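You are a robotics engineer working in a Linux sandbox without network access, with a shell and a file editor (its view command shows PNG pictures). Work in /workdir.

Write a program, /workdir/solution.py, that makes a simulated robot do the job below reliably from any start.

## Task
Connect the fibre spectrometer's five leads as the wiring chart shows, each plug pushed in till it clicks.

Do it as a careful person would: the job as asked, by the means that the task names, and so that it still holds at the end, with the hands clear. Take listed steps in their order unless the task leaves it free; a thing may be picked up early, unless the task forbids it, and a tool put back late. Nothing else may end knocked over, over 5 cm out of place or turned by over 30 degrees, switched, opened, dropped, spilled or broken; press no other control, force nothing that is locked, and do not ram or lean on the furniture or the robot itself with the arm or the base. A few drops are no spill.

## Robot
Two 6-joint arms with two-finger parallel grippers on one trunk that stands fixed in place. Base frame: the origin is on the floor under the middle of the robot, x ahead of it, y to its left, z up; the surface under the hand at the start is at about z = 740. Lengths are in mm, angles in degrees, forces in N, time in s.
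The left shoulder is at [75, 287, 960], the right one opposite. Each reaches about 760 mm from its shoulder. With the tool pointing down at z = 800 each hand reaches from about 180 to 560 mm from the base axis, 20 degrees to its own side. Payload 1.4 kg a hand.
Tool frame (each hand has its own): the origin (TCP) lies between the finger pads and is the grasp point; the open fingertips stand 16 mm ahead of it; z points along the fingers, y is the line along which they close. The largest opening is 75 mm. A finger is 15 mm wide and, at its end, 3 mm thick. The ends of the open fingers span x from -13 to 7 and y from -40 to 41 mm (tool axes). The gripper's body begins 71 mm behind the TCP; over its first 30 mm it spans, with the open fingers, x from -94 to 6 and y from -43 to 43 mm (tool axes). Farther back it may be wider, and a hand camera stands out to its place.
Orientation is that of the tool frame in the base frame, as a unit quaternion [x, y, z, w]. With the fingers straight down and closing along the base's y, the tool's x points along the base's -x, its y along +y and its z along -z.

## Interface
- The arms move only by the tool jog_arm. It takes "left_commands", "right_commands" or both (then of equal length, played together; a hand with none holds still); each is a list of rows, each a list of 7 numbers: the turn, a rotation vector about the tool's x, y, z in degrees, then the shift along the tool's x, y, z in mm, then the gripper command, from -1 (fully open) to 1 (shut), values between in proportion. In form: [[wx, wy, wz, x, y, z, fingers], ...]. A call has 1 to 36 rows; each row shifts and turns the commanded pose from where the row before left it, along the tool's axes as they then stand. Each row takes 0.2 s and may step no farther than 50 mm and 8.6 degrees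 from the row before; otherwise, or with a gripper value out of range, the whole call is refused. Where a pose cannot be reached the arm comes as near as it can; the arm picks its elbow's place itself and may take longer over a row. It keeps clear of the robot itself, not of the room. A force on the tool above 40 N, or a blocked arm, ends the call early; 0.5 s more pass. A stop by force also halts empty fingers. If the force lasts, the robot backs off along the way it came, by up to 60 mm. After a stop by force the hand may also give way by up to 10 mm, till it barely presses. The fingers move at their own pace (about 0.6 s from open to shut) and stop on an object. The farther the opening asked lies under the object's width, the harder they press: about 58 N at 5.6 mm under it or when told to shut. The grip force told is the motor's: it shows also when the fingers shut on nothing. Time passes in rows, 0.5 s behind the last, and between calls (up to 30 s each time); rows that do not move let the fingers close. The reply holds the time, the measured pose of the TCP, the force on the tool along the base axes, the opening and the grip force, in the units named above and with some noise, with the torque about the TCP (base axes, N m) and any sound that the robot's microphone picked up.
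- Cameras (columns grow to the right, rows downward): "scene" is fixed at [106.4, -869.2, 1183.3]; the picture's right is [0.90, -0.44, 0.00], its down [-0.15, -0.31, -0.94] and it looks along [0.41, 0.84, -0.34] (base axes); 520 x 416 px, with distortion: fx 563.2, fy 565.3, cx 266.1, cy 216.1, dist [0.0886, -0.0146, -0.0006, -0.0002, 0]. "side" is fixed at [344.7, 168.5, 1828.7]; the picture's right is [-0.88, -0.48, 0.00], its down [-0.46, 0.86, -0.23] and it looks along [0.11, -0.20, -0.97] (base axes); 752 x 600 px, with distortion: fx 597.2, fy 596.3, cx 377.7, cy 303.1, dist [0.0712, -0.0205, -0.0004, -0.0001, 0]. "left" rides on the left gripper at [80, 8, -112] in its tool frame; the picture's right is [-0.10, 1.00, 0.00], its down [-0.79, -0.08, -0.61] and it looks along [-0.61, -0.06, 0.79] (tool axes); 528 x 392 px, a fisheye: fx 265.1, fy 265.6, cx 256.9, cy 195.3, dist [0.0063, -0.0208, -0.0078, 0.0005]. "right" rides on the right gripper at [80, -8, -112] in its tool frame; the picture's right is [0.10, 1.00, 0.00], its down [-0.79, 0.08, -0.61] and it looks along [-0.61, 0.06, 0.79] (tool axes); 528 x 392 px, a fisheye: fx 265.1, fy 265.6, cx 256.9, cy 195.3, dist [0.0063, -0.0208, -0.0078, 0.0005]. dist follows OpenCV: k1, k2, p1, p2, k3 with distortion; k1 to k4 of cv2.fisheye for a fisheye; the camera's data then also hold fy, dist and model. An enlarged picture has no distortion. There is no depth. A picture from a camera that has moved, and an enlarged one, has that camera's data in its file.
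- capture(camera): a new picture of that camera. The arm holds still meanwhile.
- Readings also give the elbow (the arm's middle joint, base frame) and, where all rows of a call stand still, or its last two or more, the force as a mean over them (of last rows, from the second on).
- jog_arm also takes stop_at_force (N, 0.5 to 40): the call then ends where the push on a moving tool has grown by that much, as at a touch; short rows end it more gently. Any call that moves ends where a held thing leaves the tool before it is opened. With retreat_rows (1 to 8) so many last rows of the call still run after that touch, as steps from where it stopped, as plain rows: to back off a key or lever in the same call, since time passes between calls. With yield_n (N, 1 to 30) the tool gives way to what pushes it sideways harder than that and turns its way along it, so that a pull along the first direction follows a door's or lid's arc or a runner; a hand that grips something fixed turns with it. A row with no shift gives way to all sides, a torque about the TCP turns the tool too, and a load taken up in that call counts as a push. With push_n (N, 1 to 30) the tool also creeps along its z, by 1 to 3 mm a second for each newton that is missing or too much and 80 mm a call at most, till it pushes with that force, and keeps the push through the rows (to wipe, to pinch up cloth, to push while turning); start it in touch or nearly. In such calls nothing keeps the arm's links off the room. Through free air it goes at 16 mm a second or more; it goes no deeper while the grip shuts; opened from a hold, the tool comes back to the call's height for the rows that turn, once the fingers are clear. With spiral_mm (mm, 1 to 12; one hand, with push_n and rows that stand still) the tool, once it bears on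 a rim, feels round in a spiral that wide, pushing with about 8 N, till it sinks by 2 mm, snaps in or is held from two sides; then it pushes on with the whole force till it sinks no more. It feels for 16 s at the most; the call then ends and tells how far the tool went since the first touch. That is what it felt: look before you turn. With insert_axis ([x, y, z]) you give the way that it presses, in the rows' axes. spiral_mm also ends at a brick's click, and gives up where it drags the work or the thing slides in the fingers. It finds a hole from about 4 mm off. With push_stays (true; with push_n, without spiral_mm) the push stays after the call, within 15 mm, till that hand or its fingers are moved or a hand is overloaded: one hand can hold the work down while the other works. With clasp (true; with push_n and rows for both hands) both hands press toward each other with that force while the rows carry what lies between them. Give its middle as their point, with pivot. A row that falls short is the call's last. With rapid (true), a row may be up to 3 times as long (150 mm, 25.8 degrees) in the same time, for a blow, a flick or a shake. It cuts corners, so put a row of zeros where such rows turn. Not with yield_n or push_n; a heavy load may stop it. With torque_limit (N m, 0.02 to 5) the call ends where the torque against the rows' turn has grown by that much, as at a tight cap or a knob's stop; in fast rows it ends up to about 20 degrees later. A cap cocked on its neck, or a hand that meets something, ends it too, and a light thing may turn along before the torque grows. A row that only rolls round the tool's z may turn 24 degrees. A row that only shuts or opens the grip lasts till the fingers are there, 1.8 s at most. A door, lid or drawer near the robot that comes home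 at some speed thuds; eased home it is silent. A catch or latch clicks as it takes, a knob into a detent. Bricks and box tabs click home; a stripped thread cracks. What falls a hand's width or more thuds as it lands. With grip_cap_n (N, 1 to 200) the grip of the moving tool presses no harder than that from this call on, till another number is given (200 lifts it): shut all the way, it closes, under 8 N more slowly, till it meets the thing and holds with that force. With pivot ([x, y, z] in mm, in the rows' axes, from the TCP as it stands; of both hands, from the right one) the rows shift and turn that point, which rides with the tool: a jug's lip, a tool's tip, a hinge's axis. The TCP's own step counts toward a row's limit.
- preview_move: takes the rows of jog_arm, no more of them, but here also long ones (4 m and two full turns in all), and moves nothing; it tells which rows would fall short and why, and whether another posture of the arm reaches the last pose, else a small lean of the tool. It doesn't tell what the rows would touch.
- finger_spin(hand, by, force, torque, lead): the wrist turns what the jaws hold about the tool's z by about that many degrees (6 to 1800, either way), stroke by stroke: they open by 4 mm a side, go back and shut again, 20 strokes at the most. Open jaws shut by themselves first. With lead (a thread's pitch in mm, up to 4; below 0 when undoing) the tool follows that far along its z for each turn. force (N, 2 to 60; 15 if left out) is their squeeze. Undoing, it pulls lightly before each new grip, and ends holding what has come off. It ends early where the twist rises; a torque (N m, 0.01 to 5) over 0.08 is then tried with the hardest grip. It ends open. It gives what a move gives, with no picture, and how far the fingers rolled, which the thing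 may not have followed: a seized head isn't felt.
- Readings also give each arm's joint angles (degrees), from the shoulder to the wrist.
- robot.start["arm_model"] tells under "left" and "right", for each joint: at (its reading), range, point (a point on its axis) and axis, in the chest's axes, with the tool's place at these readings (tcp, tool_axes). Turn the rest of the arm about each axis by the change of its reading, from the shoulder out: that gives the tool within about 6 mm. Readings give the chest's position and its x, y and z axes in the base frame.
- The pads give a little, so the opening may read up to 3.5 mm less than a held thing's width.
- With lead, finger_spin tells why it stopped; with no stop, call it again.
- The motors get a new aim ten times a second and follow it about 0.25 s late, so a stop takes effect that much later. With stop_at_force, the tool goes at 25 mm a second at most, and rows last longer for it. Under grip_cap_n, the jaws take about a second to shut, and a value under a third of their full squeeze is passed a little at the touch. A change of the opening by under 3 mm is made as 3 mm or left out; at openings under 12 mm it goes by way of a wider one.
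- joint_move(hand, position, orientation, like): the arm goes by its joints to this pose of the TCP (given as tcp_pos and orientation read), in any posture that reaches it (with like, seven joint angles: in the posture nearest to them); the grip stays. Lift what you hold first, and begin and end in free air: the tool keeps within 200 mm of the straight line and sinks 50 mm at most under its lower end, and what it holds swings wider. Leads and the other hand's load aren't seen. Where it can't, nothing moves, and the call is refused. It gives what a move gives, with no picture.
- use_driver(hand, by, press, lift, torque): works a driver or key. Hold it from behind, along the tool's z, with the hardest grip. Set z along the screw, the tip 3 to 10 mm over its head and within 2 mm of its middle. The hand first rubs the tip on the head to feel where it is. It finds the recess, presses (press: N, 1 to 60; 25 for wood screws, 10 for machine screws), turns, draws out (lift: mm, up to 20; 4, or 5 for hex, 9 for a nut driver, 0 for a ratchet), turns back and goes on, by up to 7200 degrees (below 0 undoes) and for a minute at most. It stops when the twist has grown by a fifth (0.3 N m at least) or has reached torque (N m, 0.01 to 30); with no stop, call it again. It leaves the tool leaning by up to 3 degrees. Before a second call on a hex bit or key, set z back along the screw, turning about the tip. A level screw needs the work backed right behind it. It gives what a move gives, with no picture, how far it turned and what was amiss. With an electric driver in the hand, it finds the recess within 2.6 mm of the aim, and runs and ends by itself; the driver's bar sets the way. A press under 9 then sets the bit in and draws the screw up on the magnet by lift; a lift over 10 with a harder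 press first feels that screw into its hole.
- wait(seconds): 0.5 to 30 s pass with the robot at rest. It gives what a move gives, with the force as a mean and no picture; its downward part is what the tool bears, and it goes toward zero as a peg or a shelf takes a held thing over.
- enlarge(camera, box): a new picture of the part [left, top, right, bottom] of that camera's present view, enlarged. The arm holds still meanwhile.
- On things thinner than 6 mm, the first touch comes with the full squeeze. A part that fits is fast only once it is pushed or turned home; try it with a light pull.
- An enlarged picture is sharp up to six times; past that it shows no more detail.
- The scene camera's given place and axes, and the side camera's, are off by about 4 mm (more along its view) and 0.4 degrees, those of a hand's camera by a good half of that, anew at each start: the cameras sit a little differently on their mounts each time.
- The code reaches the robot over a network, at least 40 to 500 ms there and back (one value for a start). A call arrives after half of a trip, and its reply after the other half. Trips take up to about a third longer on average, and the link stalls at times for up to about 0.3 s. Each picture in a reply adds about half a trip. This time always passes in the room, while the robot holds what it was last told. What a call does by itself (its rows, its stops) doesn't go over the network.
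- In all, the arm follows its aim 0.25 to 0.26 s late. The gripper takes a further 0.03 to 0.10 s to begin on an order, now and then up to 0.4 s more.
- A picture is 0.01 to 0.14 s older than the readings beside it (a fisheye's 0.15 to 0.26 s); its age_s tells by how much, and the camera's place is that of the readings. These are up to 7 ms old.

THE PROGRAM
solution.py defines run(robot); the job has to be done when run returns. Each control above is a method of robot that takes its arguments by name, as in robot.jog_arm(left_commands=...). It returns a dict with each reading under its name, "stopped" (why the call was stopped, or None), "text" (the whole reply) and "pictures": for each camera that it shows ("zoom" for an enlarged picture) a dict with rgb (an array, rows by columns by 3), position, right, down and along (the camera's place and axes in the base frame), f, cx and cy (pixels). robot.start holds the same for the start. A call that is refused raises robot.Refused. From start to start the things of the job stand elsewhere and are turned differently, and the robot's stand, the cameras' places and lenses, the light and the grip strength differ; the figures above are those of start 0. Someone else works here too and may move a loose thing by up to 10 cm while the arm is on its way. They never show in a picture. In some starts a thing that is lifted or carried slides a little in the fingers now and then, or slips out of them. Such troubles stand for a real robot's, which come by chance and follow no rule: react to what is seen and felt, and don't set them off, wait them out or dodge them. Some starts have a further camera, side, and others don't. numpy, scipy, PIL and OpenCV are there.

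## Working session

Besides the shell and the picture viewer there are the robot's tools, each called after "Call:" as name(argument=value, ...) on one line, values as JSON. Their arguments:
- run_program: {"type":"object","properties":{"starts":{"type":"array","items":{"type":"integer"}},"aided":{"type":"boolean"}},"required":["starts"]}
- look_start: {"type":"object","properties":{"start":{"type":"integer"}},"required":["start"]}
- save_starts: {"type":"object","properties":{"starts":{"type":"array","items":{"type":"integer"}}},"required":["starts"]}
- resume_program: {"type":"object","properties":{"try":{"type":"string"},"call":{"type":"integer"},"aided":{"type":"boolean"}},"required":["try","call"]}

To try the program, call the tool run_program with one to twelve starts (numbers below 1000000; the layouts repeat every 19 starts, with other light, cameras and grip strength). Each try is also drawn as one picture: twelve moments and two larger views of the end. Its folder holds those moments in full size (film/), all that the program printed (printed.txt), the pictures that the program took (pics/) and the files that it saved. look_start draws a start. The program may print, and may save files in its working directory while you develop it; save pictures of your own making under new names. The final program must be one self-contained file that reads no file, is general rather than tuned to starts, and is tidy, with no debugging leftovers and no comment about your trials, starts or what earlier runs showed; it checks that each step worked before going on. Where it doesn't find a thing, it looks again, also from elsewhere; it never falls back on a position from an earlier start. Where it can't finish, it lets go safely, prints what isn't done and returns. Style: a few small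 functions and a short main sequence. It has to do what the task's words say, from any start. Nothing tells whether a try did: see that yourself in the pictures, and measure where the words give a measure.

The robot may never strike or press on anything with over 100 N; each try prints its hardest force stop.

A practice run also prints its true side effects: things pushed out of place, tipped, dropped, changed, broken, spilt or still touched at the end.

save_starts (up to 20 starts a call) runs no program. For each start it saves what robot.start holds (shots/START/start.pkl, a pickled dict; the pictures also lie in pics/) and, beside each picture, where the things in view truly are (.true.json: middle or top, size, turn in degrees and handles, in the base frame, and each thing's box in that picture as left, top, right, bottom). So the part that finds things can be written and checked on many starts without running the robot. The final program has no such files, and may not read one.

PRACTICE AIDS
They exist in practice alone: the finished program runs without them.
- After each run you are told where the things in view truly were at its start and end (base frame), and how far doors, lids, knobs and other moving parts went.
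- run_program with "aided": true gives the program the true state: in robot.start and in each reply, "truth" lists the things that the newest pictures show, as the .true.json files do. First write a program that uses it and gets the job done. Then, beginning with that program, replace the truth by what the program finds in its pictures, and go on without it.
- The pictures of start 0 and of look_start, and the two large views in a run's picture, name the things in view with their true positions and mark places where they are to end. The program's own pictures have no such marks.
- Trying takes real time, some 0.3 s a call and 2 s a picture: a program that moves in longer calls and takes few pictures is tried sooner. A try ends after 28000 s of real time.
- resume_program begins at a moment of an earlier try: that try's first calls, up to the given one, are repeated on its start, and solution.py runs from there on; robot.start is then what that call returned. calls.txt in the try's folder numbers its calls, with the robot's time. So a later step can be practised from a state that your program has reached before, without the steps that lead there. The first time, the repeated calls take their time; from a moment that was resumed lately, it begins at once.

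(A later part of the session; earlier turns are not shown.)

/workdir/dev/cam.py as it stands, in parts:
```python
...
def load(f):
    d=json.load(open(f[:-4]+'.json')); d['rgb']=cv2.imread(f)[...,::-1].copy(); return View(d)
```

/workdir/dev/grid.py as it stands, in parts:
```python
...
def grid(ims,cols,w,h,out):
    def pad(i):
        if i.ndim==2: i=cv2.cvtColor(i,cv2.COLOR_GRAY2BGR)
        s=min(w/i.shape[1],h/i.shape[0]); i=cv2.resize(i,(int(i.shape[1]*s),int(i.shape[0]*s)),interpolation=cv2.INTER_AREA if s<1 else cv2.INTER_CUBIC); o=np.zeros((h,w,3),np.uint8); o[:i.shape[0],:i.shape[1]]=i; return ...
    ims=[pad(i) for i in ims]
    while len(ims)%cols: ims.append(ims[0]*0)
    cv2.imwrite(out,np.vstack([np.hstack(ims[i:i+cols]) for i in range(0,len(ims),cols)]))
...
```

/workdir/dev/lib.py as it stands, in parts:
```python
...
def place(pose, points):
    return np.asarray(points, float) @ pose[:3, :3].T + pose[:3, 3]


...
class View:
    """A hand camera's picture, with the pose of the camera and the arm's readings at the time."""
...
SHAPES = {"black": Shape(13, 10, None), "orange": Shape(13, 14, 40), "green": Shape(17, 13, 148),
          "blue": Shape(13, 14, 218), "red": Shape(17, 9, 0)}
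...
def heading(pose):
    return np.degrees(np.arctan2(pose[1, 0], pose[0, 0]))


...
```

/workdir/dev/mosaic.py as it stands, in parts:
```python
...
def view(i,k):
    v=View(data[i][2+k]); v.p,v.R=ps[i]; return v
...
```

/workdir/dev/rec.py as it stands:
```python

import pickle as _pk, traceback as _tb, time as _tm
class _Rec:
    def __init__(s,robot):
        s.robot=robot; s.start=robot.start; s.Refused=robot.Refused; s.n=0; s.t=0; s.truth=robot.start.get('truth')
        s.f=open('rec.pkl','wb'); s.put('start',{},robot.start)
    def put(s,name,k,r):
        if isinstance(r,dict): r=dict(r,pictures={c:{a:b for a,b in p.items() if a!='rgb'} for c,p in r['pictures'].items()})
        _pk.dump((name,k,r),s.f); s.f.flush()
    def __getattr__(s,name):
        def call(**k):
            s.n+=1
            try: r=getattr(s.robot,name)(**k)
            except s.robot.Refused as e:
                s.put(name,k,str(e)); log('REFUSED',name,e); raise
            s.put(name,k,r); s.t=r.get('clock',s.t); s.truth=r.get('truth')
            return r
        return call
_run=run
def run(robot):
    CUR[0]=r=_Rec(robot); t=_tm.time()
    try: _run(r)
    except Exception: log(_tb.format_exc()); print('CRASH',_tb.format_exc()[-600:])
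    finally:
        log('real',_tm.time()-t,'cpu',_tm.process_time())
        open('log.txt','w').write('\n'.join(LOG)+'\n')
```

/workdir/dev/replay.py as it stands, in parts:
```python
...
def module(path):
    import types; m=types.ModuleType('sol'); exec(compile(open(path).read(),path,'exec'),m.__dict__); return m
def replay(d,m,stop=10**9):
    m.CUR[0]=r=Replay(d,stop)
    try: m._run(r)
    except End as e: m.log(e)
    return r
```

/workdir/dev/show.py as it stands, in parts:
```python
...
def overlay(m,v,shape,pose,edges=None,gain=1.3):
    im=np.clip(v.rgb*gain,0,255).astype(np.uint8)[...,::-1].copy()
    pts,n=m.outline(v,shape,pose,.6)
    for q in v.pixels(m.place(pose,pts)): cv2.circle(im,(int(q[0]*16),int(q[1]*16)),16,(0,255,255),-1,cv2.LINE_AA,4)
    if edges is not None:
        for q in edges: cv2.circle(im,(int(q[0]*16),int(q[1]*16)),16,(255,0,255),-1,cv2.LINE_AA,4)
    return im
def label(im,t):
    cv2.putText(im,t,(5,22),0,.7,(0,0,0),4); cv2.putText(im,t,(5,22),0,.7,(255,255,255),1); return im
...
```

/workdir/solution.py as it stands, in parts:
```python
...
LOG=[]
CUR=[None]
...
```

```bash
cd /workdir; cat src/50_survey.py src/60_plan.py
```

```text
def park(arm):
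    rest = tool_pose((300, arm.sign * 480, BENCH_Z + 230), 25)
    if norm(between(arm.command, rest)) > 1:
        arm.send(rest)


def make_way(arms, arm):
    """Parks the other arm, so that this one has the bench to itself."""
    park(arms[arm is arms[0]])
    return arm


def calibrate(arm, unit, y):
    """Finds the row, learns the arm's errors and the lettering on this side, and measures the fingers' place."""
    arm.find_row(unit, y)
    middle, views, lettered = (unit.left + unit.right) / 2, [], []
    for x, out, z, lean, yaw in ((-45, -60, 170, 25, 0), (-45, 130, 170, 25, 10), (-95, 170, 110, 42, 0),
                                 (-95, 45, 110, 42, 0), (-95, -45, 110, 42, 0), (-95, -175, 110, 42, 0),
                                 (-160, -60, 70, 40, 25), (-160, 90, 70, 40, -25)):
        arm.hover((x, middle + arm.sign * out, z), lean, arm.sign * yaw)
        views.append(arm.look())
        if lean > 40:
            lettered.append(arm.look((0, middle + arm.sign * out, SOCKET_Z), 75))
    arm.relearn(lettered + views)
    for view in lettered:
        if locate(view, arm.marks[:2 * len(CHART)], Arm.DOUBT[12:, 12:] / 4)[2] >= 2:
            learn_lettering(view, arm.marks)
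    for out in (300, 200, 100, 0, -100):
        arm.hover((-190, middle + arm.sign * out, 190), 0)
        if arm.find_fingertips():
            break
    else:
        raise Failed(f"the {arm.side} fingertips were not seen")
    bench = [view.sample(lattice((-30, view.pose[1, 3], 0), RIGHT, NEARER, 200, 40, 4)) for view in views]
    white = np.median(bench, (0, 1, 2))
    arm.white = white / white.mean()
    log(arm.side, 'base', arm.base[:3, 3], arm.errors[:12], arm.seat[:3, 3], arm.white, len(arm.marks))  # DEV


# ---------------------------------------------------------------- what lies where

def home(socket):
    """The pose of a plug that is pushed fully into this socket."""
    return frame((0, socket.y, SOCKET_Z))


def middle(plug):
    return place(plug.pose, PLUG_MIDDLE)


def on_bench(plug):
    return plug.pose[2, 3] < SOCKET_Z / 2


class Bench:
    """The loose plugs that have been seen, and the sockets that are done."""

    def __init__(self):
        self.loose, self.done, self.setbacks = [], set(), Counter()

    def open_sockets(self, colour=None):
        return [socket for socket in CHART if socket not in self.done and colour in (None, socket.colour)]

    def plugs(self, colour):
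        return sorted((plug for plug in self.loose if plug.colour == colour), key=lambda plug: -middle(plug)[1])

    def besides(self, plug):
        return [other for other in self.loose if other is not plug]

    def note(self, plug):
        """Takes a sighting in, in place of older ones that it contradicts."""
        same = [other for other in self.loose if other.colour == plug.colour and norm(middle(other) - middle(plug)) > 10]
        others = [other for other in self.loose if other.colour != plug.colour]
        self.loose = others + [plug, *same][:len(self.open_sockets(plug.colour))]

    def survey(self, arm, y, span, nearer=False):
        """Looks down on the bench within span of y, along the units or nearer the robot. Gives the plugs seen."""
        arm.opening = WIDE_OPEN
        arm.hover((-190 if nearer else -130, y, 200), 0 if nearer else 10)
        view, centre, seen = arm.look(), np.array([-190 if nearer else -85, y, PLUG_HEIGHT / 2]), []
        plugged = [view.pixels(place(home(socket), PLUG_MIDDLE)) for socket in self.done]

        def covered(point):
            return (abs(point - centre) < (105, span, SOCKET_Z / 2)).all()
        self.loose = [plug for plug in self.loose if not covered(middle(plug))]
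        for colour in filter(self.open_sockets, SHAPES):
            points = [point for point in blobs(view, colour, lattice(centre, RIGHT, NEARER, 2 * span + 60, 270, 2))
                      if covered(point) and all(norm(view.pixels(point) - pixel) > 12 for pixel in plugged)
                      and not any(point[0] > -3 and unit.right < point[1] < unit.left for unit in UNITS)]
            for point in points[:4]:
                pose, share = plug_on_bench(arm.look(point, 40), colour, point, range(0, 360, 12))
                log('seen', colour, point[:2], between(np.eye(4), pose), share, err(colour, pose))  # DEV
                if share > 0.55:
                    seen.append(Plug(colour, pose))
                    self.note(seen[-1])
        return seen

    def check(self, arm, socket):
        """Looks down on a socket. It stays done only if its plug is seen to be home."""
        for aside in (0, 25, -25):
            arm.hover((-40, socket.y + aside, 115), 22)
            arm.look()
            pose, share = plug_in_socket(arm.look(place(home(socket), PLUG_MIDDLE), 60), socket.colour, home(socket))
            log('check', socket.name, between(home(socket), pose), share)  # DEV
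            if socket not in self.done:
                break
            if share > 0.4 and pose[0, 3] > -2:
                return
        self.done.discard(socket)
        if share > 0.4:
            self.note(Plug(socket.colour, pose))


# ---------------------------------------------------------------- choosing what to do next

Grip = namedtuple("Grip", "lean back skew")
Step = namedtuple("Step", "arm plug grip socket")
GRIPS = sorted((Grip(*grip) for grip in product((46, 40, 34), (0, 4, 8), (0, -10, 10, -20, 20))),
               key=lambda grip: 1.2 * grip.back + 0.8 * abs(grip.skew) - grip.lean)
PUSHING_GRIPS = [Grip(lean, -3, 0) for lean in (60, 55, 50, 45)]  # the flatter the hand, the harder it can push
SHIFTING_GRIPS = [Grip(lean, back, turn + skew) for back, skew, turn, lean
                  in product((0, 8, 16), (0, -20, 20, -35, 35), (0, 180), (30, 46, 10))]
SLACK_SPAN = 260  # a lead whose plugs are farther apart than this drags the loose one along


def grip_pose(grip):
    """The tool in the plug's frame. The fingertips stay just above the plug's underside."""
    return tool_pose((-15.5 - grip.back, 0, -4.3), grip.lean, grip.skew) @ frame(-FINGERTIP)


def upright(pose):
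    return frame(pose[:3, 3], (0, 0, heading(pose)))


def opening_for(plug, grip):
    return SHAPES[plug.colour].width + 11 + 25 * abs(np.sin(np.radians(grip.skew)))


@cache
def hand_points(opening):
    """Points all over the fingers, and on the camera's corners, in the tool frame."""
    points = list(product((76, 100), (-20, 20), (-108, -132)))
    for z in np.linspace(16, -70, 18):
        front, thick = np.interp(z, (-55, -35, 0, 16), (-102, -50, -13, -6)), np.interp(z, (-55, -10, 16), (24, 7, 3))
        across = opening / 2 + np.linspace(0, thick, 3)
        points += product(np.linspace(6, front, int(2 - front / 7)), np.r_[across, -across], [z])
    return np.array(points)


def obstacles(bench, plug):
    """Boxes, each as its pose and half its size, around the units, the sphere's dome and all plugs but this one."""
    boxes = [(frame((60, (unit.left + unit.right) / 2, 0)), (60, (unit.left - unit.right) / 2, unit.height))
             for unit in UNITS] + [(frame((58, -177, 0)), (36, 36, 132))]
    plugs = bench.besides(plug) + [Plug(socket.colour, home(socket)) for socket in bench.done]
    return boxes + [(other.pose @ frame(PLUG_MIDDLE), (20, SHAPES[other.colour].width / 2 - 1, PLUG_HEIGHT / 2 - 1))
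                    for other in plugs]


def has_room(arm, pose, opening, boxes):
    points = place(pose, hand_points(opening))
    return all((abs(place(inv(box), points)) - half).max(1).min() > 3 for box, half in boxes) and arm.reaches(pose)


def find_grip(arm, bench, plug, socket):
    """A grip with which the arm can take the plug and, if a socket is given, plug it in; or None."""
    boxes, width = obstacles(bench, plug), SHAPES[plug.colour].width
    if not on_bench(plug):
        return next((grip for grip in PUSHING_GRIPS
                     if has_room(arm, plug.pose @ grip_pose(grip), opening_for(plug, grip), boxes)), None)
    if socket and abs(plug.pose[2, 2]) < 0.7:
        return None

    @cache
    def fits(grip):
        return socket is None or has_room(arm, home(socket) @ grip_pose(grip), width + 8, boxes)
    grips = (grip for grip in (GRIPS if socket else SHIFTING_GRIPS) if fits(grip._replace(skew=0))
             and has_room(arm, upright(plug.pose) @ grip_pose(grip), opening_for(plug, grip), boxes))
    return [None, *islice(grips, 1 + bench.setbacks[plug.colour] % 4)][-1]


def covered_by(socket, plugs, depth):
    """The plugs that will lie under this socket's plug and cable."""
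    return [plug for plug in plugs if abs(middle(plug)[1] - socket.y) < 34 and middle(plug)[0] > -depth]


def stretch(arm, y):
    """How far a place in the row lies to the side of the arm's shoulder."""
    return abs(y - place(arm.base @ arm.chest, arm.points[0])[1])


def nearer_arm(arms, y):
    return make_way(arms, min(arms, key=lambda arm: stretch(arm, y)))


def pairings(bench):
    """Each loose plug with its socket: the left plug of a lead goes to the left socket."""
    for colour in SHAPES:
        plugs, sockets = bench.plugs(colour), bench.open_sockets(colour)
        if len(plugs) == 1:
            sockets.sort(key=lambda socket: abs(socket.y - middle(plugs[0])[1]))
        yield from zip(plugs, sockets)


def choose(arms, bench):
    """The next step. One without a socket only shifts a plug that lies awkwardly or in the way."""
    def cost(arm, plug, socket):
        others, spot = bench.besides(plug), middle(plug)
        drag = sum(max(norm(middle(other) - home(socket)[:3, 3]) - SLACK_SPAN, 0)
                   for other in others if other.colour == plug.colour)
        return (1000 * len(covered_by(socket, others, 75)) + 400 * len(covered_by(socket, others, 200)) + 4 * drag
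                + 500 * bench.setbacks[plug.colour] + 0.3 * norm(spot - arm.pose()[:3, 3])
                + max(stretch(arm, socket.y) - 300, 0) + max(stretch(arm, spot[1]) - 300, 0) - 3000 * (not on_bench(plug)))
    options = sorted(((arm, *pair) for pair in pairings(bench) for arm in arms), key=lambda option: cost(*option))
    for arm, plug, socket in options:
        if not covered_by(socket, bench.besides(plug), 75) and (grip := find_grip(arm, bench, plug, socket)):
            return Step(arm, plug, grip, socket)
    for arm, plug, _ in sorted(options, key=lambda option: cost(*option) / 10 - middle(option[1])[0]):
        if grip := find_grip(arm, bench, plug, None):
            return Step(arm, plug, grip, None)
    return None
```

```bash
cd /workdir; cat src/70_hands.py src/80_run.py; ls dev; cat dev/build.py
```

```text
# ---------------------------------------------------------------- handling plugs

AIMS = [(0, 0.3), (0, 1.8), (0, -1.5), (1.8, 0.3), (-1.8, 0.3)]  # left of and above the socket, try by try
PUSH = np.array([1, 0, -0.14])  # a little downward, which spares the soft wrist
LONGEST_LEAD = 95  # with its command farther ahead than this, the arm stops as blocked


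def drawn_back(pose, distance):
    return pose @ frame((0, 0, -distance))


def raised(pose, z):
    return frame((0, 0, max(z - pose[2, 3], 0))) @ pose


def holds(arm):
    return arm.opening == 0 and arm.read("finger_gap") > 2


def grasp(arm, plug, grip):
    """Takes a last look at the plug and shuts the fingers on it. Gives its pose in the tool frame."""
    pose, tool = upright(plug.pose), grip_pose(grip)
    arm.opening = opening_for(plug, grip)
    arm.move(raised(drawn_back(pose @ tool, 40), 100), drawn_back(pose @ tool, 40))
    arm.look()
    if on_bench(plug):
        yaws = heading(pose) + np.arange(-16, 17, 8)
        seen, share = plug_on_bench(arm.look(middle(plug), 45), plug.colour, middle(plug), yaws)
        log('close', between(pose, seen), share, err(plug.colour, seen))  # DEV
        if share < 0.4 or norm(between(pose, upright(seen)) * [1, 1, 1, 1, 1, 0.6]) > 8:
            raise Failed(f"the {plug.colour} plug is not where it was seen")
        pose = upright(seen)
    arm.trim(drawn_back(pose @ tool, 20))
    arm.trim(drawn_back(pose @ tool, 7))
    arm.trim(pose @ tool)
    off, gap = between(pose, arm.pose() @ inv(tool)), arm.set_fingers(0)
    log('grasp', off, gap, arm.read('mean force'))  # DEV
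    width = SHAPES[plug.colour].width if plug.pose[2, 2] > 0.7 else PLUG_HEIGHT
    if not (5 if grip.back > 10 else width - 2.5) < gap < width + 0.7:
        arm.set_fingers(opening_for(plug, grip))
        raise Failed(f"the fingers did not close on the {plug.colour} plug alone")
    return inv(frame(off[:3] * (1, 0, 1)) @ grip_pose(grip._replace(skew=180 * round(grip.skew / 180))))


def let_go(arm):
    """Opens the fingers and draws the hand back and up."""
    if arm.opening == 0:
        arm.set_fingers(max(arm.read("finger_gap"), 10) + 11)
    pose = drawn_back(arm.pose(), 40)
    arm.move(pose, raised(pose, 125))


def lay_down(arm, bench, plug, held):
    """Lowers the held plug onto a free spot, flat, and pointing toward the units as far as the wrist allows."""
    now, boxes = arm.pose() @ held, obstacles(bench, plug)
    y = now[1, 3] + np.clip(np.mean([socket.y for socket in CHART if socket.colour == plug.colour]) - now[1, 3], -40, 40)
    rolls = (0,) if plug.pose[2, 2] > 0.7 else (-40, 40)
    for turn, aside, x, roll in product((0, 0.3, 0.5, 0.7, 1), (0, -30, 30, -60, 60), (-110, -140), rolls):
        pose = lying((x, y + aside, PLUG_HEIGHT / 2 + 1.5 + abs(roll) / 8), turn * heading(now), roll) @ inv(held)
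        if has_room(arm, pose, 20, boxes) and has_room(arm, pose, 44, boxes):
            arm.move(raised(arm.pose(), 60), raised(pose, 60), raised(pose, pose[2, 3] + 10))
            arm.trim(pose)
            return bench.note(Plug(plug.colour, pose @ held))
    arm.move(frame((0, 0, PLUG_HEIGHT / 2 + 3 - now[2, 3])) @ upright(now) @ inv(held))


def measure_hold(arm, socket, held):
    """Holds the plug over bare bench, and measures how it sits in the fingers."""
    for x, aside in (-115, 0), (-135, -25), (-135, 25):
        arm.hover((x, socket.y + aside, 72), 5)
        if not holds(arm):
            break
        pose, share = plug_in_hand(arm.picture(place(held, PLUG_MIDDLE), 42), socket.colour, held)
        log('hand', between(held, pose), share, arm.read('finger_gap'), err(socket.colour, arm.pose() @ pose))  # DEV
        if share > 0.42:
            return pose
    raise Failed(f"the {socket.colour} plug has slipped")


def line_up(arm, socket, held, aim):
    """Brings the plug's nose just before the socket, in ever shorter moves."""
    def before(distance):
        return home(socket) @ frame((-SHAPES[socket.colour].nose - distance, *aim)) @ inv(held)
    arm.move(before(45), before(22))
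    arm.look()
    arm.trim(before(14))
    arm.trim(before(9))
    arm.look(home(socket)[:3, 3], 75)
    arm.trim(before(5))
    arm.trim(before(2))


def push_in(arm, socket, held, spot):
    """From this spot before the socket, pushes straight and ever harder till the click, then eases off.

    Tells whether the plug sits in the socket.
    """
    entered, trail = -SHAPES[socket.colour].nose / 2, inv(arm.reading()) @ arm.command

    def command(ahead, force):
        pose = home(socket) @ frame(spot - ahead * NEARER) @ inv(held)
        return arm.reading_for(pose) @ trail @ arm.give(held[:3, 3], held[:3, :3] @ PUSH * force)
    for force in range(0, 34, 3):
        if arm.lead(command(2, force)) > LONGEST_LEAD or (force > 15 and spot[0] < entered) or norm(spot[1:]) > 4:
            break
        arm.send(command(2, force), pace=10)
        off = between(home(socket), arm.sighted() @ held)  # DEV
        spot = off[:3]  # DEV
        #FINAL spot = between(home(socket), arm.sighted() @ held)[:3]
        log('F', force, off, arm.read('mean force'), round(arm.lead(arm.command)), err(socket.colour, home(socket) @ nudge(off)))  # DEV
        if "snap" in arm.sounds or norm(arm.read("mean force")) > 33:
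            break
    arm.send(command(0, force / 2), command(0, force / 15), pace=12)
    log('eased', arm.read('mean force'))  # DEV
    return "snap" in arm.sounds or (spot[0] > entered and norm(spot[1:]) < 4)


def plug_in(arm, socket, held):
    for aim in AIMS:
        held = measure_hold(arm, socket, held)
        line_up(arm, socket, held, aim)
        try:
            if push_in(arm, socket, held, (0.5 - SHAPES[socket.colour].nose, *aim)):
                return
        except Failed:
            if "snap" in arm.sounds:
                return
        arm.trim(frame(40 * NEARER) @ arm.pose(), pace=8)
    raise Failed(f"the {socket.colour} plug did not go into {socket.name}")


def carry(step, held, bench):
    """Lifts the plug and plugs it in. If it has no socket or does not go in, lays it down again."""
    arm, plug, _, socket = step
    plugged = False
    try:
        clear = drawn_back(arm.pose(), 40)
        arm.move(clear, raised(clear, 70), pace=15)
        if socket:
            plug_in(arm, socket, held)
            plugged = True
    finally:
        if holds(arm) and not plugged:
            lay_down(arm, bench, plug, held)


def carry_out(step, bench):
    """Takes the plug and plugs it in, pushes it home or shifts it. Whatever happens, the hand ends empty and clear."""
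    arm, plug, grip, socket = step
    try:
        held = grasp(arm, plug, grip)
        bench.loose, arm.sounds = bench.besides(plug), ""
        if on_bench(plug):
            carry(step, held, bench)
        else:
            push_in(arm, socket, held, between(home(socket), plug.pose)[:3])
    finally:
        let_go(arm)
    if socket:
        if "snap" in arm.sounds or not on_bench(plug):
            bench.done.add(socket)
        bench.check(arm, socket)
        if socket not in bench.done and not on_bench(plug):
            raise Failed(f"the {plug.colour} plug did not click into {socket.name}")


# ---------------------------------------------------------------- the job

def search(arms, bench):
    """Looks for missing plugs: in their sockets, then all over the bench, from a little elsewhere each time."""
    for socket in bench.open_sockets():
        bench.check(nearer_arm(arms, socket.y), socket)
    bench.setbacks["search"] += 1
    for nearer, y in product((False, True), np.arange(250, -700, -180) + 60 * (bench.setbacks["search"] % 3 - 1)):
        bench.survey(nearer_arm(arms, y), y, 130, nearer)
        if choose(arms, bench):
            return


def advance(arms, bench):
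    """Chooses a step, looks afresh at its plug, and carries it out."""
    seen = []
    for _ in range(4):
        step = choose(arms, bench)
        if step is None:
            return search(arms, bench)
        make_way(arms, step.arm)
        if not on_bench(step.plug) or any(plug is step.plug for plug in seen):
            break
        x, y, _ = middle(step.plug)
        seen += bench.survey(step.arm, y, 70, x < -180)
    log('STEP', step.arm.side, step.plug.colour, middle(step.plug), heading(step.plug.pose), step.grip, step.socket)  # DEV
    try:
        carry_out(step, bench)
    except Failed:
        bench.setbacks[step.plug.colour] += 1
        bench.survey(step.arm, step.arm.pose()[1, 3], 130)
        raise


def get_bearings(arms, bench):
    left, right = arms
    calibrate(make_way(arms, left), UNITS[1], 180)
    for y in (160, -80):
        bench.survey(left, y, 125)
    calibrate(make_way(arms, right), UNITS[3], place(inv(left.base), (0, -355, 0))[1])
    for y in (-320, -560):
        bench.survey(right, y, 125)


def connect_all(arms, bench):
    for _ in range(4 * len(CHART)):
        try:
            if bench.open_sockets():
                advance(arms, bench)
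            else:
                for socket in sorted(CHART, key=lambda socket: -socket.y):
                    bench.check(nearer_arm(arms, socket.y), socket)
                if not bench.open_sockets():
                    return
        except Failed as reason:
            log('FAILED', reason)  # DEV
            print(f"Trying again: {reason}.")
        if max(bench.setbacks.values(), default=0) > 6:
            return


def run(robot):
    marks, bench = known_marks(), Bench()
    arms = [Arm(robot, side, marks) for side in ("left", "right")]
    try:
        get_bearings(arms, bench)
        connect_all(arms, bench)
        for arm in arms:
            park(arm)
    except Failed as reason:
        print(f"Stopped: {reason}.")
    for socket in bench.open_sockets():
        print(f"Not done: the {socket.colour} plug is not in {socket.name}.")
    print(f"{len(bench.done)} of {len(CHART)} plugs are in.")
ba.pkl
ba.py
base.py
blk.py
brief.py
build.py
cal1.py
cal2.py
cam.py
col.py
des.py
ed.py
errfit.py
fing.py
grid.py
grip.py
hand.pkl
hooks.py
ih.py
ins.py
lib.py
lint.py
m2.py
m3.py
model.py
mont.py
mosaic.py
mov.py
ortho.py
reach.py
rec.py
reg.py
reg2.py
replay.py
rough.py
show.py
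stiff.py
stiff2.py
t_hand.py
t_hand2.py
tips.py
tr.py
x_cam.py
x_ins.py
x_shape.py
x_survey.py
import sys,glob,re
main=sys.argv[1] if len(sys.argv)>1 else None
src=''.join(open(f).read() for f in sorted(glob.glob('/workdir/src/[0-9]*.py')))
if main=='final':
    src=''.join(l for l in src.splitlines(True) if not l.rstrip().endswith('# DEV')).replace('#FINAL ','').rstrip()+'\n'
else:
    open('/workdir/dev/lib.py','w').write(src+open('/workdir/dev/hooks.py').read())
    src+=open('/workdir/dev/hooks.py').read()+(open(main).read() if main else '')+open('/workdir/dev/rec.py').read()
open('/workdir/solution.py','w').write(src)
```

```bash
cd /workdir; for f in hooks rec replay brief show reg reg2 ed lint; do echo "=== $f"; cat dev/$f.py; done; ls; ls runs* tries* 2>/dev/null | head -40
```

```text
=== hooks

np.set_printoptions(suppress=True,precision=2,linewidth=200)
LOG=[]
CUR=[None]
def log(*a):
    r=CUR[0]
    LOG.append((f'[{r.n} {r.t:.0f}s] ' if r else '')+' '.join(str(round(x,2)) if isinstance(x,(float,np.floating)) else str(x) for x in a))
def dbg(*a,**k): pass
def truth(colour=None):
    r=CUR[0]
    return [(t['centre'],t['yaw']+90,t['tilt']) for t in (r.truth or []) if t['name']==f'{colour} plug']
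def err(colour,pose):
    r=CUR[0]
    if not r or not r.truth: return ''
    c=place(pose,((SHAPES[colour].nose-38)/2,0,0))
    return 'T'+str([(np.round(np.array(t[0])-c,1).tolist(),round(t[1]-heading(pose)),round(t[2]-90-np.degrees(np.arcsin(pose[2,0])),1).item()) for t in truth(colour) if abs(t[0][2]-740-c[2])<12 and c[2]>20])
=== rec

import pickle as _pk, traceback as _tb, time as _tm
class _Rec:
    def __init__(s,robot):
        s.robot=robot; s.start=robot.start; s.Refused=robot.Refused; s.n=0; s.t=0; s.truth=robot.start.get('truth')
        s.f=open('rec.pkl','wb'); s.put('start',{},robot.start)
    def put(s,name,k,r):
        if isinstance(r,dict): r=dict(r,pictures={c:{a:b for a,b in p.items() if a!='rgb'} for c,p in r['pictures'].items()})
        _pk.dump((name,k,r),s.f); s.f.flush()
    def __getattr__(s,name):
        def call(**k):
            s.n+=1
            try: r=getattr(s.robot,name)(**k)
            except s.robot.Refused as e:
                s.put(name,k,str(e)); log('REFUSED',name,e); raise
            s.put(name,k,r); s.t=r.get('clock',s.t); s.truth=r.get('truth')
            return r
        return call
_run=run
def run(robot):
    CUR[0]=r=_Rec(robot); t=_tm.time()
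    try: _run(r)
    except Exception: log(_tb.format_exc()); print('CRASH',_tb.format_exc()[-600:])
    finally:
        log('real',_tm.time()-t,'cpu',_tm.process_time())
        open('log.txt','w').write('\n'.join(LOG)+'\n')
=== replay
import pickle,cv2,sys,os,numpy as np
def calls(d):
    out=[]
    with open(d+'/rec.pkl','rb') as f:
        while True:
            try: out.append(pickle.load(f))
            except EOFError: break
    n=-1; ids=sorted({int(f.split('_')[0]) for f in os.listdir(d+'/pics')})
    for _,_,r in out:
        if isinstance(r,dict) and r['pictures']: n+=1; r['_n']=ids[min(n,len(ids)-1)]
    return out
def withpics(d,i,r):
    r=dict(r,pictures={c:dict(p,rgb=cv2.imread(f'{d}/pics/{r["_n"]:03d}_{c}.png')[...,::-1].copy()) for c,p in r['pictures'].items()}); return r
class End(BaseException): pass
class Replay:
    class Refused(Exception): pass
    def __init__(s,d,stop=10**9):
        s.d=d; s.c=calls(d); s.start=withpics(d,0,s.c[0][2]); s.n=0; s.t=0; s.truth=None; s.stop=stop
    def __getattr__(s,name):
        def call(**k):
            s.n+=1
            if s.n>=min(len(s.c),s.stop): raise End('end')
            n,k0,r=s.c[s.n]
            if n!=name: raise End(f'diverged at {s.n}: {name} vs {n}')
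            if isinstance(r,str): raise s.Refused(r)
            s.t=r.get('clock',s.t); s.truth=r.get('truth')
            return withpics(s.d,s.n,r)
        return call
def module(path):
    import types; m=types.ModuleType('sol'); exec(compile(open(path).read(),path,'exec'),m.__dict__); return m
def replay(d,m,stop=10**9):
    m.CUR[0]=r=Replay(d,stop)
    try: m._run(r)
    except End as e: m.log(e)
    return r
=== brief
import sys,re
for d in sys.argv[1:]:
    L=open(f'/workdir/runs/{d}/log.txt').read().splitlines(); out=[]; cur=''; F=None
    def nums(s): return [float(x) for x in re.findall(r'-?\d+\.?\d*',s)]
    for l in L:
        m=re.match(r'\[(\d+) (\d+)s\] (\S+) ?(.*)',l)
        if not m: cur+=' |'+l; continue
        n,t,k,r=m.groups(); r=re.sub(' +',' ',r)
        if k=='STEP':
            out.append(cur); w=r.split(); v=nums(r); s=re.search("name='(.*?)'",r)
            cur=f"{n} {w[0][0]} {w[1]} ({v[0]:.0f},{v[1]:.0f},{v[3]:.0f}) G{v[4]:.0f},{v[5]:.0f},{v[6]:.0f} {s.group(1).split()[-1] if s else 'SHIFT'}"
        elif k=='close': v=nums(r); cur+=f" c({v[0]:.0f},{v[1]:.0f},{v[5]:.0f} {v[6]:.1f})"
        elif k=='hand': v=nums(r); cur+=f" h({v[0]:.0f},{v[2]:.1f},{v[4]:.0f} {v[6]:.1f})"
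        elif k=='F': F=nums(r)
        elif k=='eased' and F: cur+=f" F{F[0]:.0f}@{F[1]:.1f}({F[7]:.0f},{F[9]:.0f})"; F=None
        elif k=='!!': cur+=' !'+r.replace(' None','')[:60]
        elif k=='check': v=nums(r); cur+=f" k{v[0]:.1f}/{v[6]:.1f}" if v[6]>0 else ' k-'
        elif k in('seen','tip','grasp','left','right'): pass
        else: cur+=f' [{n} {k} {r[:50]}]'
    print(d); print('\n'.join(o for o in out+[cur] if o))
=== show
from replay import *
from grid import grid
def overlay(m,v,shape,pose,edges=None,gain=1.3):
    im=np.clip(v.rgb*gain,0,255).astype(np.uint8)[...,::-1].copy()
    pts,n=m.outline(v,shape,pose,.6)
    for q in v.pixels(m.place(pose,pts)): cv2.circle(im,(int(q[0]*16),int(q[1]*16)),16,(0,255,255),-1,cv2.LINE_AA,4)
    if edges is not None:
        for q in edges: cv2.circle(im,(int(q[0]*16),int(q[1]*16)),16,(255,0,255),-1,cv2.LINE_AA,4)
    return im
def label(im,t):
    cv2.putText(im,t,(5,22),0,.7,(0,0,0),4); cv2.putText(im,t,(5,22),0,.7,(255,255,255),1); return im
if __name__=='__main__':
    os.system('rm -f /workdir/view/a.jpg')
    d='/workdir/runs/'+sys.argv[1]; want=[int(a) for a in sys.argv[4:]]
    m=module(d+'/solution.py'); ims={}
    def dbg(kind,v=0,shape=0,pose=0,edges=0,*a):
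        if kind!='plug': return
        n=m.CUR[0].n
        if n in want and (n not in ims or a[-1]>ims[n][0]): ims[n]=(a[-1],overlay(m,v,shape,pose,edges))
    m.dbg=dbg; r=replay(d,m,max(want)+1); out=[]
    for n in want:
        im=ims[n][1] if n in ims else list(withpics(d,n,r.c[n][2])['pictures'].values())[0]['rgb'][...,::-1]
        out.append(label(im[::-1,::-1].copy(),str(n)))
    grid(out,int(sys.argv[2]),int(sys.argv[3]),int(sys.argv[3]),'/workdir/view/a.jpg')
=== reg
from replay import *
d='/workdir/runs/'+sys.argv[1]; want=[int(a) for a in sys.argv[2:]]
m=module(d+'/solution.py'); reg=m.Arm.register
def r2(a,v,g=None):
    k=reg(a,v,g)
    if m.CUR[0].n in want: print(m.CUR[0].n,a.side,k,len(getattr(v,'found',[[]])[0]),v.step,np.sqrt(np.diag(v.spread)),v.angles)
    return k
m.Arm.register=r2; m.print=lambda *a:0; replay(d,m,max(want)+1)
=== reg2
from replay import *
import copy
d='/workdir/runs/'+sys.argv[1]; lim=float(sys.argv[2])
m=module(d+'/solution.py'); reg=m.Arm.register; OUT=[]
def r2(a,v,g=None):
    n=m.CUR[0].n; who=sys._getframe(2).f_code.co_name
    if who in('find_row',) or sys._getframe(1).f_code.co_name!='look': return reg(a,v,g)
    w=copy.copy(v); w.pose=a.correction(v.angles,a.errors)@v.tool@a.mount
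    step,spread,k2=m.locate(w,a.marks,np.diag([8,8,8,2,2,2.])**2)
    k=reg(a,v,g)
    OUT.append(dict(n=n,side=a.side,who=who,zoom=v.fisheye is None,k=k,k2=k2,step=step,spread=spread,q=v.angles,pose=w.pose,tool=v.tool,mount=a.mount,force=a.read('mean force'),found=getattr(w,'found',None)))
    if m.norm(step*[1,1,1,3,3,3])>lim and k2>=4 and who!='calibrate': print(n,a.side[0],who,'zw'[v.fisheye is not None],k,k2,step.round(1),v.angles.round())
    return k
m.Arm.register=r2; m.print=lambda *a:0; replay(d,m); pickle.dump(OUT,open(d+'/reg.pkl','wb'))
=== ed
def sub(f,a,b,n=1):
    f='/workdir/src/'+f; s=open(f).read(); assert s.count(a)==n,(f,a,s.count(a)); open(f,'w').write(s.replace(a,b))
def between(f,a,b,new):
    f='/workdir/src/'+f; s=open(f).read(); assert s.count(a)==1,(f,a,s.count(a)); i=s.index(a); j=s.index(b,i+1) if b else len(s)
    open(f,'w').write(s[:i]+new+s[j:])
=== lint
import ast,sys,builtins,symtable,collections
p=sys.argv[1] if len(sys.argv)>1 else '/workdir/solution.py'
s=open(p).read(); t=ast.parse(s); top=symtable.symtable(s,p,'exec')
G={x.get_name() for x in top.get_symbols() if x.is_assigned() or x.is_imported() or x.is_namespace()}|set(dir(builtins)); used=set()
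def walk(tb):
    for x in tb.get_symbols():
        if x.is_global() and x.is_referenced():
            used.add(x.get_name())
            if x.get_name() not in G: print('undefined',tb.get_name(),x.get_name())
    for c in tb.get_children(): walk(c)
walk(top)
defs=collections.defaultdict(list)
for n in ast.walk(t):
    if isinstance(n,ast.FunctionDef): defs[n.name].append(n)
attrs={n.attr for n in ast.walk(t) if isinstance(n,ast.Attribute)}|{n.id for n in ast.walk(t) if isinstance(n,ast.Name) and isinstance(n.ctx,ast.Load)}
print('unused',sorted((G-set(dir(builtins))|set(defs))-used-attrs-{'run','__init__','__getattr__'}))
for n in ast.walk(t):
    if isinstance(n,ast.Call) and not any(isinstance(a,ast.Starred) for a in n.args):
        name=getattr(n.func,'id',None) or (n.func.attr if isinstance(n.func,ast.Attribute) and ast.unparse(n.func.value).split('.')[0] not in('np','cv2') else None)
        if len(defs.get(name,[]))==1:
            a=defs[name][0].args; names=[x.arg for x in a.args if x.arg not in('self','s')]; kw=[k.arg for k in n.keywords if k.arg]
            if (len(n.args)>len(names) and not a.vararg) or len(n.args)+len([k for k in kw if k in names])<len(names)-len(a.defaults) or (not a.kwarg and any(k not in names+[x.arg for x in a.kwonlyargs] for k in kw)): print('args',n.lineno,name)
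for i,l in enumerate(s.splitlines(),1):
    if len(l)>120 and not l.endswith('# DEV') and 'LOG' not in s: print('long',i,len(l))
dev
pics
runs
shots
solution.py
src
src_v1
start0
view
runs:
002_start0
003_start0
004_start0
005_start0
005_start10
005_start15
005_start3
006_start8
007_start8
008_start8
009_start8
010_start27
011_start27
012_start8
013_start0
013_start27
014_start1
014_start10
014_start15
014_start3
014_start4
014_start7
015_start1
015_start10
015_start15
015_start3
015_start4
015_start7
```

```bash
cd /workdir/dev; cat > ds.py <<'E'
from replay import *
d='/workdir/runs/'+sys.argv[1]
m=module(d+'/solution.py'); f=m.plug_on_bench; OUT=[]
def g(view,colour,near,yaws,*a,**k):
    res=f(view,colour,near,yaws,*a,**k); r=m.CUR[0]
    v=dict(view.__dict__); v['rgb']=view.rgb.astype(np.uint8); v.pop('found',None)
    OUT.append(dict(run=sys.argv[1],n=r.n,view=v,colour=colour,near=near,yaws=list(yaws),res=res,truth=r.truth,who=sys._getframe(1).f_code.co_name))
    return res
m.plug_on_bench=g; m.print=lambda *a:0; r=replay(d,m); pickle.dump((OUT,r.start.get('truth')),open(d+'/ds.pkl','wb')); print(sys.argv[1],len(OUT),m.LOG[-1])
E
time (ls ../runs | grep -E '^01[35]' | xargs -P2 -n1 python3 ds.py); python3 -c "
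import pickle
o,t=pickle.load(open('../runs/015_start1/ds.pkl','rb'))
for x in t: print(x)
print(o[0]['truth'])"
```

```text
013_start27 38 [651 859s] check mini computer DATA [ 0.08  0.3  -0.02  1.11 -0.08  0.27] 0.99
013_start0 49 [650 680s] check mini computer DATA [-1.16  0.31 -0.02 -0.27 -0.16 -0.91] 0.98
015_start1 71 [709 825s] seen black [-97. 134.] [-85.99 142.56   5.95   1.56   2.25  40.07] 0.83 T[]
015_start10 43 [841 959s] check mini computer DATA [-0.79  0.21 -0.05  0.07 -0.2   0.97] 0.98
015_start4 40 [577 644s] check mini computer DATA [-0.96 -0.14 -0.06 -0.21 -0.11  0.35] 0.96
015_start3 71 [721 1071s] FAILED the orange plug is not where it was seen
015_start7 37 [589 633s] check mini computer DATA [ 0.2   0.11 -0.02 -0.96 -0.12 -0.1 ] 0.98
{'name': 'power lead', 'centre': [393.0, 442.0, 743.0], 'corners': [[482.0, 501.0, 746.0], [325.0, 467.0, 742.0], [345.0, 394.0, 742.0], [494.0, 406.0, 746.0]], 'top_z': 746.0}
{'name': 'black plug', 'centre': [504.0, 504.0, 746.0], 'size': [13.0, 13.0, 48.0], 'yaw': -83.0, 'tilt': 90, 'foot_top_z': [740.0, 753.0]}
{'name': 'black plug', 'centre': [516.0, 409.0, 746.0], 'size': [13.0, 13.0, 48.0], 'yaw': -83.0, 'tilt': 90, 'foot_top_z': [740.0, 753.0]}
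{'name': 'fibre lead', 'centre': [376.0, 132.0, 743.0], 'corners': [[327.0, 179.0, 742.0], [315.0, 100.0, 742.0], [466.0, 74.0, 746.0], [477.0, 169.0, 746.0]], 'top_z': 746.0}
{'name': 'orange plug', 'centre': [501.0, 166.0, 746.0], 'size': [13.0, 13.0, 52.0], 'yaw': -96.0, 'tilt': 90, 'foot_top_z': [740.0, 753.0]}
{'name': 'orange plug', 'centre': [490.0, 71.0, 746.0], 'size': [13.0, 13.0, 52.0], 'yaw': -96.0, 'tilt': 90, 'foot_top_z': [740.0, 753.0]}
{'name': 'shutter lead', 'centre': [280.0, 21.0, 742.0], 'corners': [[233.0, 76.0, 741.0], [213.0, 7.0, 739.0], [351.0, -60.0, 747.0], [387.0, 29.0, 746.0]], 'top_z': 747.0}
{'name': 'green plug', 'centre': [409.0, 20.0, 746.0], 'size': [17.0, 13.0, 51.0], 'yaw': -112.0, 'tilt': 90, 'foot_top_z': [740.0, 753.0]}
{'name': 'green plug', 'centre': [373.0, -69.0, 747.0], 'size': [17.0, 13.0, 51.0], 'yaw': -112.0, 'tilt': 89, 'foot_top_z': [740.0, 753.0]}
{'name': 'fibre lead', 'centre': [372.0, -108.0, 743.0], 'corners': [[338.0, -38.0, 743.0], [309.0, -123.0, 742.0], [474.0, -164.0, 746.0], [453.0, -70.0, 746.0]], 'top_z': 746.0}
{'name': 'blue plug', 'centre': [477.0, -65.0, 746.0], 'size': [13.0, 13.0, 52.0], 'yaw': -77.0, 'tilt': 90, 'foot_top_z': [740.0, 753.0]}
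{'name': 'blue plug', 'centre': [498.0, -158.0, 746.0], 'size': [13.0, 13.0, 52.0], 'yaw': -77.0, 'tilt': 90, 'foot_top_z': [740.0, 753.0]}
{'name': 'data lead', 'centre': [384.0, -268.0, 743.0], 'corners': [[338.0, -213.0, 742.0], [321.0, -293.0, 742.0], [463.0, -340.0, 746.0], [489.0, -247.0, 746.0]], 'top_z': 746.0}
{'name': 'red plug', 'centre': [510.0, -253.0, 746.0], 'size': [17.0, 13.0, 47.0], 'yaw': -106.0, 'tilt': 90, 'foot_top_z': [740.0, 753.0]}
{'name': 'red plug', 'centre': [484.0, -346.0, 746.0], 'size': [17.0, 13.0, 47.0], 'yaw': -106.0, 'tilt': 90, 'foot_top_z': [740.0, 753.0]}
[{'name': 'power lead', 'centre': [393.0, 442.0, 743.0], 'corners': [[482.0, 501.0, 746.0], [325.0, 467.0, 742.0], [345.0, 394.0, 742.0], [494.0, 406.0, 746.0]], 'top_z': 746.0}, {'name': 'black plug', 'centre': [504.0, 504.0, 746.0], 'size': [13.0, 13.0, 48.0], 'yaw': -83.0, 'tilt': 90, 'foot_top_z': [740.0, 753.0]}, {'name': 'black plug', 'centre': [516.0, 409.0, 746.0], 'size': [13.0, 13.0, 48.0], 'yaw': -83.0, 'tilt': 90, 'foot_top_z': [740.0, 753.0]}, {'name': 'fibre lead', 'centre': [376.0, 132.0, 743.0], 'corners': [[327.0, 179.0, 742.0], [315.0, 100.0, 742.0], [466.0, 74.0, 746.0], [477.0, 169.0, 746.0]], 'top_z': 746.0}, {'name': 'orange plug', 'centre': [501.0, 166.0, 746.0], 'size': [13.0, 13.0, 52.0], 'yaw': -96.0, 'tilt': 90, 'foot_top_z': [740.0, 753.0]}, {'name': 'orange plug', 'centre': [490.0, 71.0, 746.0], 'size': [13.0, 13.0, 52.0], 'yaw': -96.0, 'tilt': 90, 'foot_top_z': [740.0, 753.0]}, {'name': 'shutter lead', 'centre': [280.0, 21.0, 742.0], 'corners': [[233.0, 76.0, 741.0], [213.0, 7.0, 739.0], [351.0, -60.0, 747.0], [387.0, 29.0, 746.0]], 'top_z': 747.0}, {'name': 'green plug', 'centre': [409.0, 20.0, 746.0], 'size': [17.0, 13.0, 51.0], 'yaw': -112.0, 'tilt':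 90, 'foot_top_z': [740.0, 753.0]}, {'name': 'green plug', 'centre': [373.0, -69.0, 747.0], 'size': [17.0, 13.0, 51.0], 'yaw': -112.0, 'tilt': 89, 'foot_top_z': [740.0, 753.0]}, {'name': 'fibre lead', 'centre': [372.0, -108.0, 743.0], 'corners': [[338.0, -38.0, 743.0], [309.0, -123.0, 742.0], [474.0, -164.0, 746.0], [453.0, -70.0, 746.0]], 'top_z': 746.0}, {'name': 'blue plug', 'centre': [477.0, -65.0, 746.0], 'size': [13.0, 13.0, 52.0], 'yaw': -77.0, 'tilt': 90, 'foot_top_z': [740.0, 753.0]}, {'name': 'blue plug', 'centre': [498.0, -158.0, 746.0], 'size': [13.0, 13.0, 52.0], 'yaw': -77.0, 'tilt': 90, 'foot_top_z': [740.0, 753.0]}, {'name': 'data lead', 'centre': [384.0, -268.0, 743.0], 'corners': [[338.0, -213.0, 742.0], [321.0, -293.0, 742.0], [463.0, -340.0, 746.0], [489.0, -247.0, 746.0]], 'top_z': 746.0}, {'name': 'red plug', 'centre': [510.0, -253.0, 746.0], 'size': [17.0, 13.0, 47.0], 'yaw': -106.0, 'tilt': 90, 'foot_top_z': [740.0, 753.0]}, {'name': 'red plug', 'centre': [484.0, -346.0, 746.0], 'size': [17.0, 13.0, 47.0], 'yaw': -106.0, 'tilt': 90, 'foot_top_z': [740.0, 753.0]}]Traceback (most recent call last):
  File "/workdir/dev/ds.py", line 9, in <module>
    m.plug_on_bench=g; m.print=lambda *a:0; r=replay(d,m); pickle.dump((OUT,r.start.get('truth')),open(d+'/ds.pkl','wb')); print(sys.argv[1],len(OUT),m.LOG[-1])
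                                                                                                                                                      ~~~~~^^^^
IndexError: list index out of range

real	3m48.779s
user	6m49.749s
sys	0m4.720s
```

```bash
cd /workdir/dev; ls -la ../runs/*/ds.pkl; cat > dsl.py <<'E'
import pickle,glob,numpy as np,cv2,sys,os
from replay import module
m=module('/workdir/dev/lib.py')
def load():
    out=[]
    for f in sorted(glob.glob('/workdir/runs/*/ds.pkl')):
        o,t=pickle.load(open(f,'rb'))
        if not o: continue
        def centre(e): return m.place(e['res'][0],((m.SHAPES[e['colour']].nose-38)/2,0,0))
        # offset row->base by voting
        c=[np.array(x['centre'][:2])-centre(e)[:2] for e in o if e['res'][1]>.9 for x in e['truth'] if x['name']==e['colour']+' plug']
        c=np.array(c); k=np.argmax([(np.linalg.norm(c-p,axis=1)<4).sum() for p in c]); off=np.median(c[np.linalg.norm(c-c[k],axis=1)<4],0)
        for e in o:
            v=m.View.__new__(m.View); v.__dict__.update(e['view']); v.rgb=v.rgb.astype(np.float32); e['v']=v
            T=[(np.array(x['centre'])-[*off,740],x['yaw']+90) for x in e['truth'] if x['name']==e['colour']+' plug' and x['centre'][2]<765]
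            T=[x for x in T if np.linalg.norm(x[0][:2]-e['near'][:2])<22]
            e['T']=T[0] if T else None; out.append(e)
    return out
def miss(e,pose):
    if e['T'] is None: return None
    c=m.place(pose,((m.SHAPES[e['colour']].nose-38)/2,0,0))
    return np.r_[c[:2]-e['T'][0][:2],(m.heading(pose)-e['T'][1]+180)%360-180]
if __name__=='__main__':
    D=load(); print(len(D),sum(e['T'] is not None for e in D))
    for i,e in enumerate(D):
        d=miss(e,e['res'][0]); s=e['res'][1]
        if (d is None and s>.4) or (d is not None and (s<.7 or abs(d).max()>3)): print(i,e['run'],e['n'],e['who'],e['colour'],None if d is None else d.round(1),round(s,2))
E
python3 build.py; python3 dsl.py
```

```text
-rw-r--r-- 1 agent agent 41174011 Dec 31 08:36 ../runs/013_start0/ds.pkl
-rw-r--r-- 1 agent agent 31932096 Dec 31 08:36 ../runs/013_start27/ds.pkl
-rw-r--r-- 1 agent agent 59657561 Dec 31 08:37 ../runs/015_start1/ds.pkl
-rw-r--r-- 1 agent agent 36133199 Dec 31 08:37 ../runs/015_start10/ds.pkl
-rw-r--r-- 1 agent agent     2273 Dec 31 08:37 ../runs/015_start15/ds.pkl
-rw-r--r-- 1 agent agent 59657762 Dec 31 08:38 ../runs/015_start3/ds.pkl
-rw-r--r-- 1 agent agent 33613167 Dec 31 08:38 ../runs/015_start4/ds.pkl
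-rw-r--r-- 1 agent agent 31091462 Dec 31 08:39 ../runs/015_start7/ds.pkl
349 292
0 013_start0 28 survey black [-1.6  0.9  0.9] 0.49
6 013_start0 63 survey black None 0.42
15 013_start0 113 survey black None 0.42
26 013_start0 308 survey blue None 0.75
37 013_start0 434 survey orange None 0.61
45 013_start0 513 grasp orange [ 3.2 -0.7  0.3] 1.0
87 015_start1 38 survey black [  0.6  -0.2 179.4] 0.78
88 015_start1 39 survey black [0.1 0.2 0.7] 0.65
104 015_start1 263 survey orange [ -4.6   0.6 179.6] 0.78
115 015_start1 405 survey black [  1.1  -0.3 179.7] 0.76
116 015_start1 409 grasp black [ -0.6  -0.2 179.5] 0.76
117 015_start1 422 survey black [-1.3  1.3  4.9] 0.48
127 015_start1 570 survey black [-1.7  1.9  5.1] 0.5
128 015_start1 581 survey black [-1.7  1.9  6.2] 0.41
134 015_start1 607 survey black [-0.5  0.5 -0.8] 0.69
135 015_start1 611 survey black [-1.3  1.8  6.3] 0.4
136 015_start1 619 survey black [-2.1  1.3 -5.9] 0.51
137 015_start1 623 survey black [  0.8   1.3 179.8] 0.76
138 015_start1 627 survey black [-1.6  1.8  6. ] 0.45
141 015_start1 640 survey black [-1.3  1.9  6.2] 0.42
143 015_start1 652 survey black [-1.4  2.1  5.7] 0.43
152 015_start1 684 survey black [-1.4  1.6  5.6] 0.4
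153 015_start1 692 survey black [  -0.4    1.1 -175.8] 0.46
154 015_start1 696 survey black [  0.8   1.3 179.7] 0.76
155 015_start1 700 survey black [-1.3  1.8  6. ] 0.39
156 015_start1 701 survey black None 0.43
173 015_start10 147 survey red [  1.3   0.3 179.5] 0.78
186 015_start10 334 survey black None 0.41
189 015_start10 378 survey black [ 0.2 -0.1 -1.3] 0.68
190 015_start10 382 grasp black [ 3.2  1.6 -1.2] 0.71
191 015_start10 426 survey red [  1.4   0.4 179.5] 0.76
192 015_start10 430 grasp red [  1.4   0.6 179.7] 0.87
201 015_start3 39 survey black [  -0.2    0.7 -177.8] 0.53
202 015_start3 40 survey black [-1.1  0.2 -4.3] 0.34
212 015_start3 144 survey black None 0.42
213 015_start3 145 survey black None 0.45
220 015_start3 231 survey orange [  -4.4    1.7 -179.6] 0.71
225 015_start3 283 grasp blue [  1.8 -11.2  -0.5] 0.84
234 015_start3 385 survey orange [  -2.8    1.5 -179.7] 0.7
235 015_start3 389 grasp orange [ -3.9   1.4 179.9] 0.85
238 015_start3 407 grasp orange [-3.8 -9.8 -0.5] 0.86
245 015_start3 465 grasp orange [-2.3 -7.9 -0.5] 0.84
249 015_start3 479 grasp orange [-2.9 -7.3 -0.6] 0.89
250 015_start3 530 survey black [   1.    -0.3 -177.4] 0.43
255 015_start3 558 survey black [  0.4   0.4 179.5] 0.49
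257 015_start3 574 survey black [   0.5    0.  -179.5] 0.71
258 015_start3 578 grasp black [  0.2   2.3 179.4] 0.8
259 015_start3 591 survey black [-1.4  0.4  1.2] 0.65
263 015_start3 669 grasp orange [-10.2  -9.5  -0.1] 0.85
265 015_start3 681 grasp orange [-14.4 -12.3   1.2] 0.53
266 015_start3 689 survey orange [0.  0.1 2. ] 0.69
267 015_start3 693 grasp orange [-10.   -8.9  -0.2] 1.0
269 015_start3 705 grasp orange [-11.6 -12.2  -0.9] 0.75
271 015_start3 717 grasp orange [-10.7 -10.8  -0.3] 0.78
299 015_start4 317 survey black None 0.44
337 015_start7 318 survey orange [ -3.2  -0.1 179.7] 0.64
342 015_start7 412 survey orange [ -3.6  -0.  179.7] 0.74
```

```bash
cd /workdir/dev; cat grid.py; cat > dsv.py <<'E'
from dsl import *
from show import overlay,label
from grid import grid
D=load(); os.system('rm -f ../view/a.jpg')
ids=[int(a) for a in sys.argv[3:]]
grid([label(overlay(m,D[i]['v'],m.SHAPES[D[i]['colour']],D[i]['res'][0])[::-1,::-1].copy(),f"{i} {D[i]['res'][1]:.2f}") for i in ids],int(sys.argv[1]),int(sys.argv[2]),int(sys.argv[2]),'/workdir/view/a.jpg')
E
python3 dsv.py 5 300 0 6 15 26 37 87 104 117 136 153 156 173 186 201 202 212 213 250 255 337
```

```text
import sys,cv2,numpy as np
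def grid(ims,cols,w,h,out):
    def pad(i):
        if i.ndim==2: i=cv2.cvtColor(i,cv2.COLOR_GRAY2BGR)
        s=min(w/i.shape[1],h/i.shape[0]); i=cv2.resize(i,(int(i.shape[1]*s),int(i.shape[0]*s)),interpolation=cv2.INTER_AREA if s<1 else cv2.INTER_CUBIC); o=np.zeros((h,w,3),np.uint8); o[:i.shape[0],:i.shape[1]]=i; return o
    ims=[pad(i) for i in ims]
    while len(ims)%cols: ims.append(ims[0]*0)
    cv2.imwrite(out,np.vstack([np.hstack(ims[i:i+cols]) for i in range(0,len(ims),cols)]))
if __name__=='__main__':
    grid([cv2.imread(f) for f in sys.argv[4:]],int(sys.argv[1]),int(sys.argv[2]),int(sys.argv[3]),'/workdir/view/a.jpg')
```

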